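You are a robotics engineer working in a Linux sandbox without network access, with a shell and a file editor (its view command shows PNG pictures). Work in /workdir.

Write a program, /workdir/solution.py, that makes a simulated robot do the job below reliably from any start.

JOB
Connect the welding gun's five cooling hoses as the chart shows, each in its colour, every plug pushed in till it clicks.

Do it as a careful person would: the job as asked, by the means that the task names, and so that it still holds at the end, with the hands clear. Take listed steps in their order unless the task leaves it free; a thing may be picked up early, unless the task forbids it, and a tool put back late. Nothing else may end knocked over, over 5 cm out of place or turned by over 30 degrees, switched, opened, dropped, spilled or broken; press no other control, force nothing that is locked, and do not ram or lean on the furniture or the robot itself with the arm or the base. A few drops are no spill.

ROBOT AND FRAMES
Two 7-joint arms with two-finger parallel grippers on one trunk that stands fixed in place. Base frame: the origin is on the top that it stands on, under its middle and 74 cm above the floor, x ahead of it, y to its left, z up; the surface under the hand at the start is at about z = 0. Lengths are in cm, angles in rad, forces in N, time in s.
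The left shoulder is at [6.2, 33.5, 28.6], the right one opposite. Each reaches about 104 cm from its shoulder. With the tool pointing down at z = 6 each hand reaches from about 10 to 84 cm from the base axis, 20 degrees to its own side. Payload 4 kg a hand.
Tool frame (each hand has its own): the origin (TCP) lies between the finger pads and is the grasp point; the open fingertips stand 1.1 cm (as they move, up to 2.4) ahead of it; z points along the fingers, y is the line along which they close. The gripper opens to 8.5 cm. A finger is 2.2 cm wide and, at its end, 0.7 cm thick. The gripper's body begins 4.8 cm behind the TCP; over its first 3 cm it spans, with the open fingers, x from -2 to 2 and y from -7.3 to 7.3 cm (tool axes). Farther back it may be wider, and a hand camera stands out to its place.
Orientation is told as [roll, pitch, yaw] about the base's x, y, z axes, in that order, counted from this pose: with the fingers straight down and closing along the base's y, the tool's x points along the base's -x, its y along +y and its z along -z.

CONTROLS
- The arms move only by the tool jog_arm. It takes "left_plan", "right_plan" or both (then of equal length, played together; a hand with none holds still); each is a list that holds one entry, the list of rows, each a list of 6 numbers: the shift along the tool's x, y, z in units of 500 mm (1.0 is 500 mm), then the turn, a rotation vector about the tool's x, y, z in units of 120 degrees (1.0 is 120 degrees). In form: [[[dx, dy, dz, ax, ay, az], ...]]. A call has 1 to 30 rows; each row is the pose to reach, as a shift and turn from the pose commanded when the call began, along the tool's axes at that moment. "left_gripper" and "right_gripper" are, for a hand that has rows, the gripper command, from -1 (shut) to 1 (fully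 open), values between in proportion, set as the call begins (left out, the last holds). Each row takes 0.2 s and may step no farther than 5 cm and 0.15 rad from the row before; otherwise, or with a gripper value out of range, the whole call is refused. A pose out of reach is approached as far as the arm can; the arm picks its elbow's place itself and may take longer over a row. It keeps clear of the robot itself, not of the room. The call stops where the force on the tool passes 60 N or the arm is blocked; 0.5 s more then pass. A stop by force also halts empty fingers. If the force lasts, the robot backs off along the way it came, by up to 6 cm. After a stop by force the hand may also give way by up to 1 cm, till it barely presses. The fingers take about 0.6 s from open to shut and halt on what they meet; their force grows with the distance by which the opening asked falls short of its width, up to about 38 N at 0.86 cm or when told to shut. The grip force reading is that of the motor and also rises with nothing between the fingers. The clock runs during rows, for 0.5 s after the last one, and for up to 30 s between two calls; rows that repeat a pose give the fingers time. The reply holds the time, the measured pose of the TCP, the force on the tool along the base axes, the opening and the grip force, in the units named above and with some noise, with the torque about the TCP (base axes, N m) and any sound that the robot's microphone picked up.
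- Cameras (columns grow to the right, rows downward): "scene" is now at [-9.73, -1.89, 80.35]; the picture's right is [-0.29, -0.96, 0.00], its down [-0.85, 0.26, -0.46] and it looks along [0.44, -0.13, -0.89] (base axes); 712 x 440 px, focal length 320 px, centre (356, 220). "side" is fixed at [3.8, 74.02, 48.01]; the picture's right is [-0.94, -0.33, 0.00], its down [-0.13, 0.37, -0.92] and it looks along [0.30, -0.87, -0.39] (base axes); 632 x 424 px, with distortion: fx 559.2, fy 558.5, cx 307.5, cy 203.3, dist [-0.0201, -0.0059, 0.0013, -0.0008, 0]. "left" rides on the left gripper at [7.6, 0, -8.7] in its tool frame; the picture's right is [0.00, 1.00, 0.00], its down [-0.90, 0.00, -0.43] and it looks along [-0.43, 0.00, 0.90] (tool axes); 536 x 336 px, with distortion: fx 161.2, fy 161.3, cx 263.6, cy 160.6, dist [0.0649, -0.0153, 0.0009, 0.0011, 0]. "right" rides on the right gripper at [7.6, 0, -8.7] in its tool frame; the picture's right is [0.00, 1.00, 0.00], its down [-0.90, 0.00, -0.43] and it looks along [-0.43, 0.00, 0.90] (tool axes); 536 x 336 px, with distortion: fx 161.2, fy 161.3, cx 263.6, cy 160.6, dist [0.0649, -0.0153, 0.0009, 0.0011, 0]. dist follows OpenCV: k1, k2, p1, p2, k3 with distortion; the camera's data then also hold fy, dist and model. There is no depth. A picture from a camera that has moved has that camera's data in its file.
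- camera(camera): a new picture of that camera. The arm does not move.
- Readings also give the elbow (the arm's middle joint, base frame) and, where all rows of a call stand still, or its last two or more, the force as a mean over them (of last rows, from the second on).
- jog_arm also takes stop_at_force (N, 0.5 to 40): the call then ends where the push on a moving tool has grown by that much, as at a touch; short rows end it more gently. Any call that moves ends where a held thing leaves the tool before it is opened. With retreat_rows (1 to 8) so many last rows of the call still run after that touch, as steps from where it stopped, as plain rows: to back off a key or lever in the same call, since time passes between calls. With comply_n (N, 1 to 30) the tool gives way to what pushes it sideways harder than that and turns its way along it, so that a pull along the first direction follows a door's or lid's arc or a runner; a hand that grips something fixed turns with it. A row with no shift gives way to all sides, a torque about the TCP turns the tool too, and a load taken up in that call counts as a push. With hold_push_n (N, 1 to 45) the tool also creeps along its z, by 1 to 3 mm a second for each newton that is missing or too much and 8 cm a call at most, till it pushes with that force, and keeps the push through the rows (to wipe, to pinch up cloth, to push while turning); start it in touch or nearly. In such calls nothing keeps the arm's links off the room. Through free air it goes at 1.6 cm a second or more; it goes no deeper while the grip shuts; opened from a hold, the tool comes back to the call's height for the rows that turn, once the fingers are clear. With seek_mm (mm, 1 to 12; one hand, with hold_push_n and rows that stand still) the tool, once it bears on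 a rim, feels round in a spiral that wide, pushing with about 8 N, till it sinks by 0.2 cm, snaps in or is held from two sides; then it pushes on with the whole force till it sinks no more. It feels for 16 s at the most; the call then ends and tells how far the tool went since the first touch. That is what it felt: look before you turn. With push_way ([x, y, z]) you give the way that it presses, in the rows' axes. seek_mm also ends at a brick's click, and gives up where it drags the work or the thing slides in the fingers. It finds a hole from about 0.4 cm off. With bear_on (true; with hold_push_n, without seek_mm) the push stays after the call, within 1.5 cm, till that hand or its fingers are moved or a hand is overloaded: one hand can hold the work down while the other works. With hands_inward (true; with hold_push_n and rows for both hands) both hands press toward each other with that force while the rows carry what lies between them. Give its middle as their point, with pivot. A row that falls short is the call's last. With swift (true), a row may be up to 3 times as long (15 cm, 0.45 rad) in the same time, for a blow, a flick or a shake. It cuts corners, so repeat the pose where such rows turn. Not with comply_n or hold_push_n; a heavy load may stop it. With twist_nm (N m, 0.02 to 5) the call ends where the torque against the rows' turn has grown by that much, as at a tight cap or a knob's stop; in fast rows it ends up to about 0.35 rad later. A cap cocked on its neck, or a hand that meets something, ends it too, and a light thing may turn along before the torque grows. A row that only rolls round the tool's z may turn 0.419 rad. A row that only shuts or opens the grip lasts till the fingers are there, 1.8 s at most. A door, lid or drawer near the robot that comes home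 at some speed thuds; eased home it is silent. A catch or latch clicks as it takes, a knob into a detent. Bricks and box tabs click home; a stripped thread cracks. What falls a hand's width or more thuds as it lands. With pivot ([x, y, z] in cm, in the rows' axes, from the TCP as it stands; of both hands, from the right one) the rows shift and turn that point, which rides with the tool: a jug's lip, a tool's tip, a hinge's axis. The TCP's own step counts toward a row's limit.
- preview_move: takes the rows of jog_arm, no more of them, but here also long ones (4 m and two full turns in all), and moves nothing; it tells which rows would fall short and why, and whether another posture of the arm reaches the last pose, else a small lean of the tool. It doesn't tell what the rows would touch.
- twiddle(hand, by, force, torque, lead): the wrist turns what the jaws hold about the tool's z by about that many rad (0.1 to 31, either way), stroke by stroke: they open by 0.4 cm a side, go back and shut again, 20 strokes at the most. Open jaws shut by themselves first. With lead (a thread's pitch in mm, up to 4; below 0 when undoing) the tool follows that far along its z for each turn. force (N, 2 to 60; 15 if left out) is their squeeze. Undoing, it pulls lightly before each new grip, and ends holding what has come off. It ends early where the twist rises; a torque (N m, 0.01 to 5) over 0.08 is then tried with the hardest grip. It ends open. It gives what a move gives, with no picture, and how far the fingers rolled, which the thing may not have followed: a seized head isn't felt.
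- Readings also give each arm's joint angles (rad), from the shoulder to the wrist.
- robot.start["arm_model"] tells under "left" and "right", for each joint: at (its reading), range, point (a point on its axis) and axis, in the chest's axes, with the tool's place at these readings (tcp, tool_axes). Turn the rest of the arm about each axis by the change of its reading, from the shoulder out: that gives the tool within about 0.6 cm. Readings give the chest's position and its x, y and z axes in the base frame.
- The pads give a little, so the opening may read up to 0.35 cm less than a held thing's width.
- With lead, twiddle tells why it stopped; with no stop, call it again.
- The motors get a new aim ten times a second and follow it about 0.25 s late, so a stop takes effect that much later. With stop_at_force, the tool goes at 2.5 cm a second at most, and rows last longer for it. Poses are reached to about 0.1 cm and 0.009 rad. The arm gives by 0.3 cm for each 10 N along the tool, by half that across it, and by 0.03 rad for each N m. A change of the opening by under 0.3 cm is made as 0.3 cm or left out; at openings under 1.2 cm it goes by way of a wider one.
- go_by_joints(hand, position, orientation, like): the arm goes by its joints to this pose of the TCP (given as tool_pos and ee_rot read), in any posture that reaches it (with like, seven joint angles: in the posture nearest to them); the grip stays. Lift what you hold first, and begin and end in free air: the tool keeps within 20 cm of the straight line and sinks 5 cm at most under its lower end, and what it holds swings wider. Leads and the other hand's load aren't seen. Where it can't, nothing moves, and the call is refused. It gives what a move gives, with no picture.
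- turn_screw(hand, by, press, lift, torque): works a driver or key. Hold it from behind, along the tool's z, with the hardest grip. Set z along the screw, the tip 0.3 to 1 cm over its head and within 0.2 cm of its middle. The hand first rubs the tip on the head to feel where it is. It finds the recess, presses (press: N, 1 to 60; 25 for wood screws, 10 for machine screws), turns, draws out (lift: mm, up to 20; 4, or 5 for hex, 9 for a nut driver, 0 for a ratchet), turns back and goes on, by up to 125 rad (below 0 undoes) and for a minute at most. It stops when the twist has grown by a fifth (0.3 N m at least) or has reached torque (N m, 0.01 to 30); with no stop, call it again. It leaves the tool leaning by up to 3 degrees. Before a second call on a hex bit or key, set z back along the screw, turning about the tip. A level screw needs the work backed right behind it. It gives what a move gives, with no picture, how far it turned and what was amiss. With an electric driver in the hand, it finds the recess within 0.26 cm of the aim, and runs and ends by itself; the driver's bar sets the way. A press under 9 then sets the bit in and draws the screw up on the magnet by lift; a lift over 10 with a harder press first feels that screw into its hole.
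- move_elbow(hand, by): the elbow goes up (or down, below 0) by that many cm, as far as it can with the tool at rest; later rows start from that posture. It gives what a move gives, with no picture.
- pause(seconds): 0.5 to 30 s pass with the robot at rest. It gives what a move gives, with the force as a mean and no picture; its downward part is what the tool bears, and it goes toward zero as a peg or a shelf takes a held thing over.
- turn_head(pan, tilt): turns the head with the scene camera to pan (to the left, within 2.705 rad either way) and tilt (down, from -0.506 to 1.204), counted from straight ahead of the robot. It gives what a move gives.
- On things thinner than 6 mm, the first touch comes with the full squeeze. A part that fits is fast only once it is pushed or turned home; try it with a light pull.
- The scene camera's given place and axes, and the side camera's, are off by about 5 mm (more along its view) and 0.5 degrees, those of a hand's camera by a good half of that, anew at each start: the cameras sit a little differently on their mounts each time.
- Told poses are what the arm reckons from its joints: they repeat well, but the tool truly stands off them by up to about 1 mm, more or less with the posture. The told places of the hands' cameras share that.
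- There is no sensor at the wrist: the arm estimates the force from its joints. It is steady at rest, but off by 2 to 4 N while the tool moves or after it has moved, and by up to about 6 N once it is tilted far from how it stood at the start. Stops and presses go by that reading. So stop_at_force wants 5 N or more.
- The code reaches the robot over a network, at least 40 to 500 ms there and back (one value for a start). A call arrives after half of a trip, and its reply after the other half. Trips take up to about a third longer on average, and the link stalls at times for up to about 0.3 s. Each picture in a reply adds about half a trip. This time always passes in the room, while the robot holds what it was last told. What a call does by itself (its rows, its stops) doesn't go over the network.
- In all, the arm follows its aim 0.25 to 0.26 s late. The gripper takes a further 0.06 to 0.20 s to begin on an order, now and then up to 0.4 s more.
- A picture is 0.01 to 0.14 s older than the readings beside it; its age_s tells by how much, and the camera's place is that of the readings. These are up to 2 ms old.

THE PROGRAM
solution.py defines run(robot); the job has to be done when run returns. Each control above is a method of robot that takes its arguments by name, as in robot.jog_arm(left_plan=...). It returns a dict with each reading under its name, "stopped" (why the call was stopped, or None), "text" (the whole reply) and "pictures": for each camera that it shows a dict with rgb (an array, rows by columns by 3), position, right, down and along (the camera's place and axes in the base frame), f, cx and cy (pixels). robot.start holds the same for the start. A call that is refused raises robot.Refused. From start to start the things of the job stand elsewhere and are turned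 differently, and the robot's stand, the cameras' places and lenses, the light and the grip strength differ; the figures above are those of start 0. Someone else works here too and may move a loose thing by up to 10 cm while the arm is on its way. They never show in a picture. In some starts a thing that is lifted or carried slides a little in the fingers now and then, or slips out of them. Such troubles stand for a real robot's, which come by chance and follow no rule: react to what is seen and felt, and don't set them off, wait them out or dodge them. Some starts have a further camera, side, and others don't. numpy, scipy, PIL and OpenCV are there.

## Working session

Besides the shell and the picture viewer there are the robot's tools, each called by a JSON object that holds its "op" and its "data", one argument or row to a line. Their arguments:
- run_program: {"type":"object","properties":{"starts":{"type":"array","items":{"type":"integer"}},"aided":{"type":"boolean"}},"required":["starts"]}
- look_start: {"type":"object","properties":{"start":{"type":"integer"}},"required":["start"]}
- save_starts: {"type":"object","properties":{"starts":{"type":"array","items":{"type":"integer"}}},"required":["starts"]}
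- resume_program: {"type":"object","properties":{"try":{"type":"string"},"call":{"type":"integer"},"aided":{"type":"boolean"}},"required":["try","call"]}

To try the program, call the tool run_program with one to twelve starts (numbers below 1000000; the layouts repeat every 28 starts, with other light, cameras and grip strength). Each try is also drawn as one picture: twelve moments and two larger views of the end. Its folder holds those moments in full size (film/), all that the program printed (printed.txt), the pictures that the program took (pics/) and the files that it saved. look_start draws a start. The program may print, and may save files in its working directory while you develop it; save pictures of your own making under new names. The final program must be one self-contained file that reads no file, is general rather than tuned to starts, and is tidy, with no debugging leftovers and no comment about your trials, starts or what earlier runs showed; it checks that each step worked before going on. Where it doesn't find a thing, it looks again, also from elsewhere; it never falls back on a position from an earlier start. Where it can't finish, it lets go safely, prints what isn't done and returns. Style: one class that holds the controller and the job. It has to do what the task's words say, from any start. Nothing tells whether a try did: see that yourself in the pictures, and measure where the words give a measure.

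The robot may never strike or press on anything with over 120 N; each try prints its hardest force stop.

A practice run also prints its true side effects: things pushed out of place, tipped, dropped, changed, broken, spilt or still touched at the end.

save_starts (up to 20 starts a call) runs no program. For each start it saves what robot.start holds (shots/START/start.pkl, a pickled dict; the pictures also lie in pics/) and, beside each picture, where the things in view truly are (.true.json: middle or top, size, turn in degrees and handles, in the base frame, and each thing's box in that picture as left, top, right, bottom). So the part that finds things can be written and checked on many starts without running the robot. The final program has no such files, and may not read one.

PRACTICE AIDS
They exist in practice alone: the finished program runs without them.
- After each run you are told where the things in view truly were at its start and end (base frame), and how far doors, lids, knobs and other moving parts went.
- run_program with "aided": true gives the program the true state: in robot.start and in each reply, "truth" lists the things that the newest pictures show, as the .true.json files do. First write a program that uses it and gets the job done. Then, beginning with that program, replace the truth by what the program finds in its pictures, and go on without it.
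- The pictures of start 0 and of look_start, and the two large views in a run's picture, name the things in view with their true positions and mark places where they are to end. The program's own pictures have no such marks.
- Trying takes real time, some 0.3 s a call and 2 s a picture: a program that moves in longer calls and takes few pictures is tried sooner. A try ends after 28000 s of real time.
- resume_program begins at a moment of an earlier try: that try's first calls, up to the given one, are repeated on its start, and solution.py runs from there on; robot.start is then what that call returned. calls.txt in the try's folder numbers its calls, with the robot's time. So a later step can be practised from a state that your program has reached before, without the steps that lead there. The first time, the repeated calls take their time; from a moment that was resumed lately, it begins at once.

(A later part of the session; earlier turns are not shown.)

```bash
cd /workdir; cat src/60_act.py dev1.py
```

```text
    # ----------------------------------------------------------------- actions

    def make_room(self, hand, stances):
        """Takes the other hand aside, out of the way of these stances."""
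        other = OTHER[hand]
        centres, radii = self.hand_balls(stances)
        aside = SIDE[other] * max((SIDE[other] * centres[..., 1] + radii).max() + 15, 30)
        self.travel({other: np.array([self.gun[0] - 13, max(aside, self.gun[1] - 70), 22, 0, 0, 0])})

    def approach(self, plan, goal):
        """Brings the open fingers over what they are to take."""
        over = self.backed(plan.stance, HOVER)
        self.make_room(plan.hand, [plan.stance, over, goal])
        if not self.travel({plan.hand: over}, READY_GAP):
            raise Trouble(f"the {plan.hand} hand did not get over the plug")

    def aim_again(self, plan):
        """Looks at the plug from close by and plans the grip anew."""
        if plan.plug.port:
            return plan
        view = self.look(plan.hand)
        plug = self.fit_plug([view], plan.plug, step=0.15, firm=(0.3, 0.3, 12, 0.3, 30))
        if plug.score < min(0.6, plan.plug.score - 0.2) or np.linalg.norm(plug.at - plan.plug.at) > 0.8:
            raise Trouble("the plug is not where it was seen")
        plan.plug.at, plan.plug.axis = plug.at, plug.axis
        again = self.plan_connection(plan.plug, plan.port, [plan.hand])
        if again.cost > plan.cost + 6:
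            raise Trouble("there is no room for the fingers")
        return again

    def grasp(self, plan, width):
        """Comes down and shuts the fingers on something that wide."""
        hand = plan.hand
        self.move(hand, [self.backed(plan.stance, distance) for distance in (HOVER - 1, 2.0)], step=2.0)
        self.glide({hand: [plan.stance]}, step=0.7, stop_at_force=8)
        stance = self.stance(hand)
        if np.linalg.norm(stance[:3] - plan.stance[:3]) > 0.35:
            raise Trouble("something is in the way of the fingers")
        self.set_gap(hand, 0)
        self.check_hold(hand, width)
        self.held = SimpleNamespace(hand=hand, stance=stance, plug=plan.plug, port=plan.port)
        self.clicked.discard(plan.plug.port)
        if self.gun_distance(plan.plug.at + NIPPLE_TIP * plan.plug.axis) < 0.8 and plan.plug.at[2] > 2.5:
            self.move(hand, [stance - np.r_[2.5 * plan.plug.axis, 0, 0, 0]], step=0.4)
        self.move(hand, [self.stance(hand) + [0, 0, 2.5, 0, 0, 0]], step=1.3)
        self.check_hold(hand, width)

    def check_hold(self, hand, width):
        if not -0.3 < self.gap(hand) - width < 0.15:
            raise Trouble("the fingers do not hold what they should")

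    def release(self, hand):
        """Opens the fingers and draws them back."""
        self.held = None
        if self.gap(hand) < READY_GAP - 0.2:
            self.set_gap(hand, READY_GAP)
        back = self.backed(self.stance(hand), 5.0)
        if back[2] < TRAVEL_HEIGHT + 4:
            self.glide({hand: self.eased(hand, [back, np.r_[back[:2], max(back[2], TRAVEL_HEIGHT), back[3:]]])}, 3.0)

    def carry(self, goal):
        """Takes the held plug to a stance, over the loose hoses and round the front of the loops."""
        hand, plug = self.held.hand, self.held.plug
        here = self.stance(hand)
        (start, first, _), (end, last, _) = self.to_gun(np.array([here[:3], goal[:3]]))
        crossing = any(min(first, last) < PORTS[name][0] < max(first, last) for name in self.seated if name != plug.port)
        front = -19.0 if crossing else -8.0
        way = []
        for depth, side, share in ((min(start, -8.0), first, 0.1), (min(start, front), first, 0.3),
                                   (min(end, front), last, 1.0)):
            turns = here[3:] + share * (goal[3:] - here[3:])
            at = self.from_gun([depth, side, max(CARRY_HEIGHT, goal[2])])
            if plug.mate and plug.mate.port:
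                excess = max(self.strain(plug, at, self.direction(turns[0], 0)), 0)
                at -= 1.1 * excess * self.unit((at - self.at_port(plug.mate.port, 5)) * [1, 1, 0])
            way.append(np.r_[at, turns])
        self.move(hand, self.eased(hand, way + [goal]), step=3.0)

    def put_down(self, spot):
        hand = self.held.hand
        self.move(hand, self.eased(hand, [spot + [0, 0, 2.5, 0, 0, 0]]), step=2.0)
        self.glide({hand: [spot]}, step=0.7, stop_at_force=8)
        self.release(hand)

    def measure_grip(self, grip):
        """How the plug sits in the fingers now, as the other hand's camera sees it."""
        hand, colour = self.held.hand, self.held.plug.colour
        tcp, axes = self.pose(hand)
        views = []
        for slope in (0.75, 0.5):
            stance = self.watching(hand, tcp + axes @ grip.middle, slope)
            if stance is not None and self.glide({OTHER[hand]: self.eased(OTHER[hand], [stance])}):
                views.append(self.look(OTHER[hand]))
        self.check_hold(hand, 2 * SLEEVE_RADIUS)
        if not views:
            return grip
        forward, down, lean = np.reshape(np.meshgrid(*np.linspace(-1, 1, 9) * [[1.0], [0.7], [0.55]]), (3, -1))
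        at = tcp + (grip.middle + np.column_stack([forward, 0 * down, down])) @ axes.T
        axis = self.direction(0, grip.lean + lean) @ axes.T
        best = (self.plug_score(views, colour, at, axis) - 0.1 * (forward ** 2 + down ** 2 + lean ** 2)).argmax()
        plug = self.fit_plug(views, self.plug(colour, at[best], axis[best]), 0.12, (0.3, 60, 0.3, 200, 1), axes)
        return self.grip_of(self.stance(hand), plug) if plug.score > 0.4 else grip

    def nudge(self, hand, shift, turn=np.zeros(3)):
        """A slow small move from the pose last commanded, given in the base frame.  Tells what was heard."""
        count = int(np.linalg.norm(shift) / 0.3) + 1
        row = (np.array([shift, turn]) @ self.pose(hand)[1]).ravel()
        return self.jog({hand: np.outer(np.arange(1, count + 1) / count, row)}).get("heard") or ""

    def push(self, name, grip):
        """Pushes the plug into the port.  Tells whether it went in; if not, it is drawn back."""
        hand = self.held.hand
        inward = self.direction(self.gun[2], 0)
        rest, straight = self.force(hand), self.pose(hand)[1]
        gone, turned, load = np.zeros((3, 3))
        heard = ""
        for step, stuck in ((1.5, 1.45), (1.0, 1.05), *[(0.4, 1.0)] * 6):
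            shift = step * inward + 0.03 * (load - (load @ inward) * inward)
            turn = Rotation.from_matrix(straight @ self.pose(hand)[1].T).as_rotvec()
            heard += self.nudge(hand, shift, turn)
            gone, turned, load = gone + shift, turned + turn, self.force(hand) - rest
            tcp, axes = self.pose(hand)
            short = (self.at_port(name, 0) - tcp - axes @ grip.middle) @ inward
            if "snap" in heard or short > stuck or load @ inward < -32 or self.now["stopped"]:
                break
        if "snap" not in heard and short > 0.8:
            self.nudge(hand, -gone, -turned)
            return False
        for _ in range(2):
            heard += self.nudge(hand, 0.035 * (self.force(hand) - rest), -turned / 2)
        if "snap" in heard and "pop" not in heard:
            self.clicked.add(name)
        return True

    def insert(self, name, grip):
        """Measures the grip before the port and feels for the way in.  Tells whether the plug is in."""
        hand = self.held.hand
        grip = self.measure_grip(grip)
        roll, cost = self.port_roll(hand, name, grip)
        if cost == np.inf or grip.middle[2] > FINGERTIP + 0.3:
            raise Trouble("the plug has slid too far in the fingers")
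        self.move(hand, [self.port_stance(name, grip, roll, 3.8)], step=2.0)
        for side, up, lean in PROBES:
            tip = grip.middle + NIPPLE_TIP * self.direction(0, grip.lean)
            guess = SimpleNamespace(middle=tip - NIPPLE_TIP * self.direction(0, grip.lean + lean), lean=grip.lean + lean)
            aim = self.port_stance(name, guess, roll, 2.2) + [0, side, up, 0, 0, 0]
            for _ in range(2):
                self.move(hand, [aim], step=0.8)
            self.check_hold(hand, 2 * SLEEVE_RADIUS)
            if self.push(name, guess):
                return True
        self.move(hand, [self.port_stance(name, grip, roll, 3.8)], step=0.8)
        return False

    def connect(self, plan):
        hand, name = plan.hand, plan.port
        self.approach(plan, self.port_stance(name, self.grip_of(plan.stance, plan.plug), 0, 4))
        plan = self.aim_again(plan)
        self.grasp(plan, 2 * SLEEVE_RADIUS)
        grip = self.grip_of(self.held.stance, plan.plug)
        stage = self.port_stance(name, grip, self.port_roll(hand, name, grip)[0], 8)
        stage[2] = CARRY_HEIGHT
        self.carry(stage)
        if not self.insert(name, grip):
            self.move(hand, self.eased(hand, [stage]), step=2.0)
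            if not self.insert(name, grip):
                self.bad_ports.append((hand, name))
                raise Trouble(f"the plug did not enter port {name}")
        self.release(hand)

    def shift(self, plan):
        self.approach(plan, plan.spot)
        self.grasp(plan, plan.width)
        self.put_down(plan.spot)

    def let_go(self, hand):
        """After a trouble: lays down what the hand still holds, and opens it."""
        try:
            if self.held and self.gap(hand) > 0.4:
                spot = self.plan_spot(hand, self.held.stance, self.held.plug, self.held.port)[0]
                self.make_room(hand, [self.stance(hand), spot])
                if np.linalg.norm(self.stance(hand)[:3] - spot[:3]) > 8:
                    self.carry(spot + [0, 0, CARRY_HEIGHT, 0, 0, 0])
                self.put_down(spot)
        except Trouble as trouble:
            print(trouble)
        self.release(hand)

    def attempt(self, plan):
        try:
            self.connect(plan) if plan.spot is None else self.shift(plan)
        except Trouble as trouble:
            print(f"Port {plan.port}: {trouble}.")
            if not self.held:
                self.bad_spots = np.vstack([self.bad_spots, plan.stance[:2]])
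            self.let_go(plan.hand)
        self.make_room(plan.hand, [self.stance(plan.hand)])

    def missing(self):
        """The connections that the last survey does not show as made."""
        return [f"{left}-{right}" for _, left, right in CHART
                if not {left, right} <= self.clicked or self.seated[left].mate is not self.seated[right]]

    def run(self):
        self.find_gun()
        self.measure_gun()
        idle = 0
        for _ in range(ROUNDS):
            self.survey(again=idle > 0)
            if not self.missing() or idle == 3:
                break
            plan = self.next_plan()
            idle = 0 if plan else idle + 1
            if plan:
                self.attempt(plan)
        print("Not done:", self.missing())

import pickle, time
np.set_printoptions(precision=2,suppress=True,linewidth=200)
def L(*a): print(*a,file=LOG)
def things(v): return (v.truth['things'] if isinstance(v.truth,dict) else v.truth) if getattr(v,'truth',None) else []
def true_plugs(views):
    H={}
    for v in views:
        for t in things(v): H[(t['name'],tuple(np.round(t['centre'],0)))]=t
    T=list(H.values()); plugs=[]
    for t in T:
        if 'hose plug' in t['name']:
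            col=t['name'].split()[0]; c=np.array(t['centre'])
            if any(np.linalg.norm(p.centre-c)<0.5 for p in plugs): continue
            ks=[(abs(np.linalg.norm(np.array(k)-c)-2.4),i,np.array(k)) for i,h in enumerate(T) if h['name']==col+' cooling hose' for k in h['corners']]
            if not ks: continue
            best=min(ks,key=lambda x:x[0]); a=c-best[2]; a/=np.linalg.norm(a)
            plugs.append(SimpleNamespace(colour=col,centre=c,at=c-0.4*a,axis=a,hose=best[1]))
    return plugs
class Dev(HoseJob):
    npic=0; nsurvey=0; tag=''
    def jog(self, rows, gaps=None, **o):
        r=super().jog(rows,gaps,**o)
        extra=[l[:160] for l in r['text'].split('\n') if not l.startswith(('left_','right_','chest','head','time_s','left joints','right joints'))]
        for h in rows:
            L(f"  {r['time_s']:.1f} {h[0]} n={len(rows[h])} st",np.round(self.stance(h),2).tolist(),'F',r[h+'_wrist_force'],'gap',r[h+'_finger_gap'],'q',np.round(r[h+'_joint angles'],1).tolist(),o or '',*extra)
        return r
    def glide(self,ways,*a,**o):
        ok=super().glide(ways,*a,**o)
        if not ok: L('GLIDE FAILED',{h:np.round(w[-1],2).tolist() for h,w in ways.items()})
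        return ok
    def raise_elbow(self,hand):
        t=self.now['time_s']; q=self.now[hand+'_joint angles']; super().raise_elbow(hand)
        if self.now['time_s']!=t: L('elbow',hand,q,'->',self.now[hand+'_joint angles'],round(self.now['time_s']-t,1),self.now['stopped'])
    def unwind(self,hand):
        L('UNWIND',hand); super().unwind(hand); L(self.now['text'][:600])
    def look(self,camera):
        orig=self.robot.camera; box={}
        def cam(camera):
            box['r']=orig(camera=camera); return box['r']
        real=self.robot
        self.robot=SimpleNamespace(camera=cam)
        try: v=super().look(camera)
        finally: self.robot=real
        v.truth=box['r'].get('truth'); v.time=self.now['time_s']; v.n=self.npic; self.npic+=1
        d={k:x for k,x in vars(v).items() if k not in('rgb','free')}; d['gun']=self.gun; d['tag']=self.tag; d['clicked']=set(self.clicked)
        d['now']={k:x for k,x in self.now.items() if k.startswith(('left_','right_'))}; d['grey']=dict(self.grey)
        if camera in HANDS: d['gap']=self.gap(camera)
        d['rgb']=cv2.imencode('.png',v.rgb.astype(np.uint8))[1]
        pickle.dump(d,open(f'view{v.n:03d}.pkl','wb')); self.lastview=v
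        return v
    def survey(self,again):
        self.tag=f'survey{self.nsurvey}'; self.nsurvey+=1
        super().survey(again); T=true_plugs(self.views); out=[]
        for p in self.plugs:
            p.true=min((t for t in T if t.colour==p.colour),key=lambda t:np.linalg.norm(t.at-p.at),default=None)
        for p in self.plugs:
            e=np.linalg.norm(p.true.at-p.at) if p.true else 0
            flag=('!%.1f'%e if e>0.45 else '')+('' if p.mate else '!lone')+('!pair' if p.mate and p.true and p.true.hose!=p.mate.true.hose else '')
            out.append((p.port+('' if p.port in self.clicked else '(%.2f)'%p.short) if p.port else '%s%.2f%s'%(p.colour[0],p.score,self.to_gun(p.at).round(1).tolist()))+flag)
        out+=['!MISS %s%s'%(t.colour[0],self.to_gun(t.at).round(1).tolist()) for t in T if not any(p.true is t for p in self.plugs)]
        L(f"== {self.tag} t={self.now['time_s']:.0f} view{self.views[0].n}",*out); LOG.flush()
    def attempt(self,plan):
        self.tag=('connect' if plan.spot is None else 'shift')+plan.port
        L('PLAN',self.tag,plan.hand,self.to_gun(plan.stance[:3]),plan.stance[3:],'cost %.1f'%plan.cost,'' if plan.spot is None else ('spot',self.to_gun(plan.spot[:3]),plan.spot[3:]))
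        super().attempt(plan)
    def let_go(self,hand):
        import sys; L('TROUBLE',sys.exc_info()[1]); self.look(hand); super().let_go(hand)
    def aim_again(self,plan):
        at=plan.plug.at; a=super().aim_again(plan); T=true_plugs([self.lastview])
        t=min(T,key=lambda t:np.linalg.norm(t.at-at),default=None)
        L('aim view',self.lastview.n,'moved',a.plug.at-at,'err',a.plug.at-t.at if t else '','cost %.1f'%a.cost); return a
    def measure_grip(self,grip):
        hand=self.held.hand; v=self.look(hand); g=super().measure_grip(grip); T=true_plugs([v,self.lastview])
        t=min(T,key=lambda t:np.linalg.norm(t.at-v.tcp),default=None); tg=self.grip_of(self.stance(hand),t) if t else g
        L('grip view',v.n,'prior',grip.middle[::2],'%.3f'%grip.lean,'seen',g.middle[::2],'%.3f'%g.lean,'true',tg.middle[::2],'%.3f'%tg.lean,'SAME' if g is grip else ''); return g
    def push(self,name,grip):
        ok=super().push(name,grip); L('push',name,ok,name in self.clicked); return ok
LOG=open('log.txt','w')
def run(robot):
    try: Dev(robot).run()
    finally: LOG.flush()
```

```bash
cd /workdir; cat src/*.py dev1.py > solution.py; python -c "import ast;ast.parse(open('solution.py').read())"; cat off.py t_plan.py rep.py show.py
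```

```text
import glob,sys
from lv import *
src=''.join(open(f).read() for f in sorted(glob.glob('src/*.py')))
G={}; exec(compile(src,'all','exec'),G); globals().update({k:v for k,v in G.items() if not k.startswith('__')})
import pickle
np.set_printoptions(precision=2,suppress=True,linewidth=200)
class FakeRobot: start=pickle.load(open('shots/0/start.pkl','rb'))
def job(): return HoseJob(FakeRobot())
def prep(J,v):
    v.free=np.ones(v.rgb.shape[:2],np.float32)
    if getattr(v,'grey',None): J.grey.update(v.grey)
    if v.camera in HANDS:
        o,a=v.origin,v.axes; J.place(v,np.zeros(6)); J.hide_fingers(v,v.gap/2); v.origin,v.axes=o,a
        if hasattr(v,'now'): J.now.update(v.now); J.hide_hand(v,OTHER[v.camera])
    return v
def true_plugs(views):
    H={}
    for v in views:
        for t in v.things: H[(t['name'],tuple(np.round(t['centre'],0)))]=t
    T=list(H.values()); plugs=[]
    for t in T:
        if 'hose plug' in t['name']:
            col=t['name'].split()[0]; c=np.array(t['centre'])
            if any(np.linalg.norm(p.centre-c)<0.5 for p in plugs): continue
            ks=[(abs(np.linalg.norm(np.array(k)-c)-2.4),i,np.array(k)) for i,h in enumerate(T) if h['name']==col+' cooling hose' for k in h['corners']]
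            if not ks: continue
            best=min(ks,key=lambda x:x[0])
            a=c-best[2]; a/=np.linalg.norm(a)
            plugs.append(SimpleNamespace(colour=col,centre=c,at=c-0.4*a,axis=a,hose=best[1],res=best[0],t=t))
    return plugs
def surveys(run):
    S={}
    for v in views(run):
        if v.tag.startswith('survey'): S.setdefault(v.tag,[]).append(v)
    return S
def load(J,V):
    J.gun=V[0].gun; J.views=[prep(J,v) for v in V]; J.clicked=set(getattr(V[0],'clicked',PORTS)); J.read_survey()
def report(J):
    T=true_plugs(J.views); out=[]
    for p in J.plugs: p.true=min((t for t in T if t.colour==p.colour),key=lambda t:np.linalg.norm(t.at-p.at),default=None)
    for p in J.plugs:
        e=np.linalg.norm(p.true.at-p.at) if p.true else 0
        flag=('!%.1f%s'%(e,J.to_gun(p.at).round(1)) if e>0.45 else '')+('' if p.mate else '!lone')+('!pair' if p.mate and p.true and p.true.hose!=p.mate.true.hose else '')
        out.append((p.port+('' if p.port in J.clicked else '(%.2f)'%p.short) if p.port else '%s%.2f'%(p.colour[0],p.score))+flag)
    return ' '.join(out+['!MISS %s%s'%(t.colour[0],J.to_gun(t.at).round(1)) for t in T if not any(p.true is t for p in J.plugs)])
def top(J,plan=None,S=10):
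    im=np.full((S*48,S*90,3),60,np.uint8); col={'red':(0,0,255),'blue':(255,120,0),'yellow':(0,220,220)}
    px=lambda p:tuple(np.int32((np.array([18,6])-J.to_gun(np.asarray(p)[:3])[[1,0]])*S).tolist())
    for lo,hi,*_ in GUN_BLOCKS: cv2.rectangle(im,px(J.from_gun(lo)),px(J.from_gun(hi)),(120,120,120),-1)
    for b in J.untraced: cv2.circle(im,px(b),2,(170,170,170),-1)
    B=[(b,p.colour) for p in J.plugs for b in J.outline(p)]
    for b,c in sorted(B,key=lambda x:x[0][2]): cv2.circle(im,px(b),int(b[3]*S*0.8),tuple(np.clip(np.array(col[c])*0.7+min(b[2],9)*16,0,255).tolist()),-1)
    for t in true_plugs(J.views): cv2.line(im,px(t.at),px(t.at+3*t.axis),(255,255,255),1)
    if plan:
        for st,c in ((plan.stance,(0,255,0)),(plan.spot,(255,0,255))):
            if st is None: continue
            tcp,ax=J.pose_of(st)
            for s in(1,-1): cv2.polylines(im,[np.array([px(tcp+ax@[x,s*y,2.4]) for x,y in((-1.1,1.2),(1.1,1.2),(1.1,1.9),(-1.1,1.9))])],True,c,1)
        cv2.putText(im,'%s %s %.1f'%(plan.port,plan.hand,plan.cost),(5,S*47),0,0.6,(0,255,0),1)
    return im
from off import *
import time
ims=[]
for run in sys.argv[1:]:
    only=None
    if ':' in run: run,only=run.split(':'); only=only.split(',')
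    for tag,V in surveys(run).items():
        if only and tag[6:] not in only: continue
        J=job(); t0=time.time(); load(J,V); t1=time.time(); plan=J.next_plan()
        print(run,tag,'%.1f %.1f'%(t1-t0,time.time()-t1),report(J),'|',plan and (plan.port,plan.hand,'shift' if plan.spot is not None else '',plan.stance[3:],round(float(plan.cost),1)))
        im=top(J,plan); cv2.putText(im,run+tag,(300,470),0,0.6,(255,255,255),1); ims.append(im)
ims=ims[:6]
if len(ims)%2: ims.append(0*ims[0])
cv2.imwrite('v/a.png',np.vstack([np.hstack(ims[i:i+2]) for i in range(0,len(ims),2)]))
def rep(p,a,b):
    p='src/'+p; s=open(p).read(); assert s.count(a)==1,(p,a,s.count(a)); open(p,'w').write(s.replace(a,b))
def between(p,a,b,new):
    p='src/'+p; s=open(p).read(); i=s.index(a); j=s.index(b,i) if b else len(s); open(p,'w').write(s[:i]+new+s[j:])
import sys; from lv import *
# show.py out cols scale run n n n ...
out,cols,scale,run=sys.argv[1],int(sys.argv[2]),float(sys.argv[3]),sys.argv[4]
ims=[]
for n in sys.argv[5:]:
    if ':' in n: run,n=n.split(':')
    v=lv(f'runs/{run}/view{int(n):03d}.pkl')
    im=cv2.resize(v.rgb[...,::-1].astype(np.uint8),None,fx=scale,fy=scale,interpolation=cv2.INTER_CUBIC)
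    cv2.putText(im,f'{n} {v.camera} {v.tag}',(4,14),0,0.5,(0,255,0),1); ims.append(im)
H=max(i.shape[0] for i in ims);W=max(i.shape[1] for i in ims)
M=np.zeros(((len(ims)+cols-1)//cols*H,cols*W,3),np.uint8)
for k,i in enumerate(ims): M[k//cols*H:k//cols*H+i.shape[0],k%cols*W:k%cols*W+i.shape[1]]=i
cv2.imwrite(out,M)
```

{"op": "run_program", "data": {
  "starts": [0,3,6,5],
  "aided": true
}}

```text
start 0: the program ran to its end; ended at 685 s after 439 calls; force stops 0; side effects: none; picture: runs/011_start0/film.png
truly, at the start (base frame, cm): blue cooling hose middle [26.1, -4.2, 0.4]; blue hose plug middle [27.2, 19.6, 0.8], turned 176.0 degrees; blue hose plug middle [26.2, -28.1, 0.8], turned 2.0 degrees; blue cooling hose middle [39.5, -11.6, 0.4]; blue hose plug middle [44.0, 11.8, 0.8], turned 170.0 degrees; blue hose plug middle [36.2, -35.3, 0.8], turned -9.0 degrees; yellow cooling hose middle [43.4, -12.9, 0.6]; yellow hose plug middle [40.9, 4.3, 0.9], turned 25.0 degrees; yellow hose plug middle [45.2, -30.2, 0.8], turned -174.0 degrees; red cooling hose middle [20.1, -9.1, 0.4]; red hose plug middle [14.7, 19.9, 0.8], turned 14.0 degrees; red hose plug middle [24.5, -38.1, 0.8], turned 11.0 degrees; red cooling hose middle [32.9, -6.3, 0.4]; red hose plug middle [32.4, 23.1, 0.8], turned 4.0 degrees; red hose plug middle [32.5, -35.7, 0.8], turned 1.0 degrees
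truly, at the end (base frame, cm): blue cooling hose middle [35.2, -0.5, 3.2]; blue hose plug middle [47.5, 4.9, 4.5], turned 90.0 degrees; blue hose plug middle [47.5, -5.5, 6.0], turned -79.0 degrees; blue cooling hose middle [36.5, -12.6, 2.5]; blue hose plug middle [47.5, 0.6, 4.5], turned 91.0 degrees; blue hose plug middle [47.5, -25.8, 3.6], turned 78.0 degrees; yellow cooling hose middle [38.0, -13.5, 6.7]; yellow hose plug middle [47.5, -10.5, 6.0], turned 90.0 degrees; yellow hose plug middle [47.5, -16.5, 9.2], turned -89.0 degrees; red cooling hose middle [34.7, -3.9, 4.4]; red hose plug middle [47.5, 13.5, 4.5], turned 89.0 degrees; red hose plug middle [47.5, -20.8, 9.2], turned 76.0 degrees; red cooling hose middle [35.9, -10.5, 1.9]; red hose plug middle [47.5, 9.2, 4.5], turned 104.0 degrees; red hose plug middle [47.5, -30.1, 3.6], turned 89.0 degrees; wiper caddy middle [41.5, 39.0, 3.0], turned -90.0 degrees
Not done: []

start 3: the program ran to its end; ended at 993 s after 540 calls; force stops 0; side effects: none; picture: runs/011_start3/film.png
truly, at the start (base frame, cm): blue cooling hose middle [25.6, -15.6, 0.4]; blue hose plug middle [28.6, 8.2, 0.8], turned 172.0 degrees; blue hose plug middle [23.7, -39.4, 0.8], turned -3.0 degrees; blue cooling hose middle [36.9, -0.5, 0.4]; blue hose plug middle [38.6, 23.3, 0.8], turned 174.0 degrees; blue hose plug middle [36.3, -24.4, 0.8], turned 1.0 degrees; yellow cooling hose middle [42.8, -4.3, 0.5]; yellow hose plug middle [43.3, 13.1, 0.8], turned 167.0 degrees; yellow hose plug middle [41.8, -21.7, 0.8], turned 169.0 degrees; red cooling hose middle [22.3, -1.0, 0.4]; red hose plug middle [20.7, 28.3, 0.8], turned 6.0 degrees; red hose plug middle [22.9, -30.4, 0.8], turned 3.0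 degrees; red cooling hose middle [34.2, -6.9, 0.4]; red hose plug middle [32.2, 22.4, 0.8], turned 7.0 degrees; red hose plug middle [35.3, -36.3, 0.8], turned 4.0 degrees
truly, at the end (base frame, cm): blue cooling hose middle [35.2, 4.4, 3.1]; blue hose plug middle [47.5, 9.9, 4.5], turned 89.0 degrees; blue hose plug middle [47.5, -0.5, 6.0], turned 78.0 degrees; blue cooling hose middle [36.5, -7.5, 2.5]; blue hose plug middle [47.5, 5.6, 4.5], turned 104.0 degrees; blue hose plug middle [47.5, -20.8, 3.6], turned 89.0 degrees; yellow cooling hose middle [38.0, -8.3, 6.7]; yellow hose plug middle [47.5, -5.4, 6.0], turned 87.0 degrees; yellow hose plug middle [47.5, -11.5, 9.2], turned 73.0 degrees; red cooling hose middle [34.7, 1.1, 4.4]; red hose plug middle [47.5, 18.5, 4.5], turned 88.0 degrees; red hose plug middle [47.5, -15.8, 9.2], turned 56.0 degrees; red cooling hose middle [35.9, -5.4, 1.8]; red hose plug middle [47.5, 14.2, 4.5], turned 119.0 degrees; red hose plug middle [47.5, -25.1, 3.6], turned 87.0 degrees; wiper caddy middle [41.5, 44.0, 3.0], turned -90.0 degrees
Not done: []

start 6: the program ran to its end; ended at 973 s after 561 calls; force stops 0; side effects: none; picture: runs/011_start6/film.png
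truly, at the start (base frame, cm): blue cooling hose middle [23.2, -1.0, 0.7]; blue hose plug middle [27.6, 22.5, 0.8], turned 165.0 degrees; blue hose plug middle [20.1, -24.5, 0.8], turned -10.0 degrees; blue cooling hose middle [35.8, -6.9, 0.4]; blue hose plug middle [34.3, 17.0, 0.8], turned -178.0 degrees; blue hose plug middle [38.4, -30.7, 0.8], turned 8.0 degrees; yellow cooling hose middle [41.4, 6.6, 0.5]; yellow hose plug middle [38.7, 23.8, 0.8], turned 178.0 degrees; yellow hose plug middle [43.5, -10.7, 0.8], turned 180.0 degrees; red cooling hose middle [21.6, -3.2, 1.1]; red hose plug middle [20.0, 26.1, 0.8], turned 7.0 degrees; red hose plug middle [22.9, -32.4, 0.8], turned 173.0 degrees; red cooling hose middle [31.7, -2.7, 0.4]; red hose plug middle [31.6, 26.7, 0.8], turned 4.0 degrees; red hose plug middle [30.7, -32.1, 0.8], turned 0.0 degrees
truly, at the end (base frame, cm): blue cooling hose middle [35.4, 5.0, 3.7]; blue hose plug middle [47.5, 9.9, 4.5], turned 90.0 degrees; blue hose plug middle [47.5, -0.5, 6.0], turned 91.0 degrees; blue cooling hose middle [36.6, -7.7, 2.2]; blue hose plug middle [47.5, 5.6, 4.5], turned 91.0 degrees; blue hose plug middle [47.5, -20.8, 3.6], turned 84.0 degrees; yellow cooling hose middle [38.2, -8.9, 5.9]; yellow hose plug middle [47.5, -5.4, 6.0], turned 95.0 degrees; yellow hose plug middle [47.5, -11.5, 9.2], turned 90.0 degrees; red cooling hose middle [35.4, 2.8, 4.7]; red hose plug middle [47.5, 18.5, 4.5], turned -90.0 degrees; red hose plug middle [47.5, -15.7, 9.2], turned -91.0 degrees; red cooling hose middle [35.7, -5.4, 1.8]; red hose plug middle [47.5, 14.2, 4.5], turned -103.0 degrees; red hose plug middle [47.5, -25.0, 3.6], turned 87.0 degrees; wiper caddy middle [41.5, 44.0, 3.0],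 turned -90.0 degrees
Port G: the plug has slid too far in the fingers.
Port E: the plug has slid too far in the fingers.
Port E: the plug has slid too far in the fingers.
Not done: []

start 5: the program ran to its end; ended at 2420 s after 1245 calls; force stops 0; side effects: none; picture: runs/011_start5/film.png
truly, at the start (base frame, cm): blue cooling hose middle [17.9, -15.1, 0.6]; blue hose plug middle [19.0, 8.7, 0.9], turned -2.0 degrees; blue hose plug middle [19.5, -38.9, 0.9], turned -173.0 degrees; blue cooling hose middle [36.4, -25.6, 0.4]; blue hose plug middle [35.6, -1.7, 0.8], turned -179.0 degrees; blue hose plug middle [38.2, -49.4, 0.8], turned 6.0 degrees; yellow cooling hose middle [27.5, -8.0, 0.5]; yellow hose plug middle [27.4, 9.4, 0.8], turned -179.0 degrees; yellow hose plug middle [25.4, -25.2, 0.8], turned -8.0 degrees; red cooling hose middle [17.7, -11.8, 0.6]; red hose plug middle [16.5, 17.5, 0.9], turned 89.0 degrees; red hose plug middle [17.0, -41.1, 0.8], turned 170.0 degrees; red cooling hose middle [30.1, -17.6, 0.4]; red hose plug middle [33.4, 11.6, 0.8], turned -6.0 degrees; red hose plug middle [25.6, -46.7, 0.8], turned -8.0 degrees
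truly, at the end (base frame, cm): blue cooling hose middle [26.4, -17.3, 2.4]; blue hose plug middle [37.4, -4.4, 4.5], turned 96.0 degrees; blue hose plug middle [37.5, -30.8, 3.6], turned 86.0 degrees; blue cooling hose middle [36.4, -25.6, 0.4]; blue hose plug middle [35.6, -1.7, 0.8], turned -179.0 degrees; blue hose plug middle [38.2, -49.4, 0.8], turned 6.0 degrees; yellow cooling hose middle [28.0, -18.5, 7.1]; yellow hose plug middle [37.5, -15.4, 6.0], turned 89.0 degrees; yellow hose plug middle [37.5, -21.5, 9.2], turned 90.0 degrees; red cooling hose middle [19.3, -14.1, 1.0]; red hose plug middle [15.8, 14.3, 0.8], turned 16.0 degrees; red hose plug middle [13.8, -42.3, 0.8], turned 163.0 degrees; red cooling hose middle [25.9, -15.5, 1.8]; red hose plug middle [37.5, 4.2, 4.5], turned -94.0 degrees; red hose plug middle [37.5, -35.1, 3.6], turned -88.0 degrees; wiper caddy middle [31.5, 34.0, 3.0], turned -90.0 degrees
Port G: something is in the way of the fingers.
Port G: something is in the way of the fingers.
Port K: the left hand did not get through.
Port E: the fingers do not hold what they should.
Port E: something is in the way of the fingers.
Port E: something is in the way of the fingers.
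Port E: the fingers do not hold what they should.
Port E: the fingers do not hold what they should.
Port E: the fingers do not hold what they should.
Port E: something is in the way of the fingers.
Port E: something is in the way of the fingers.
Port E: something is in the way of the fingers.
Port E: the fingers do not hold what they should.
Port E: something is in the way of the fingers.
Port E: something is in the way of the fingers.
Port E: the fingers do not hold what they should.
Port E: the fingers do not hold what they should.
Port E: something is in the way of the fingers.
Port E: something is in the way of the fingers.
Port E: the fingers do not hold what they should.
Port E: the fingers do not hold what they should.
Not done: ['C-E', 'A-H']
```

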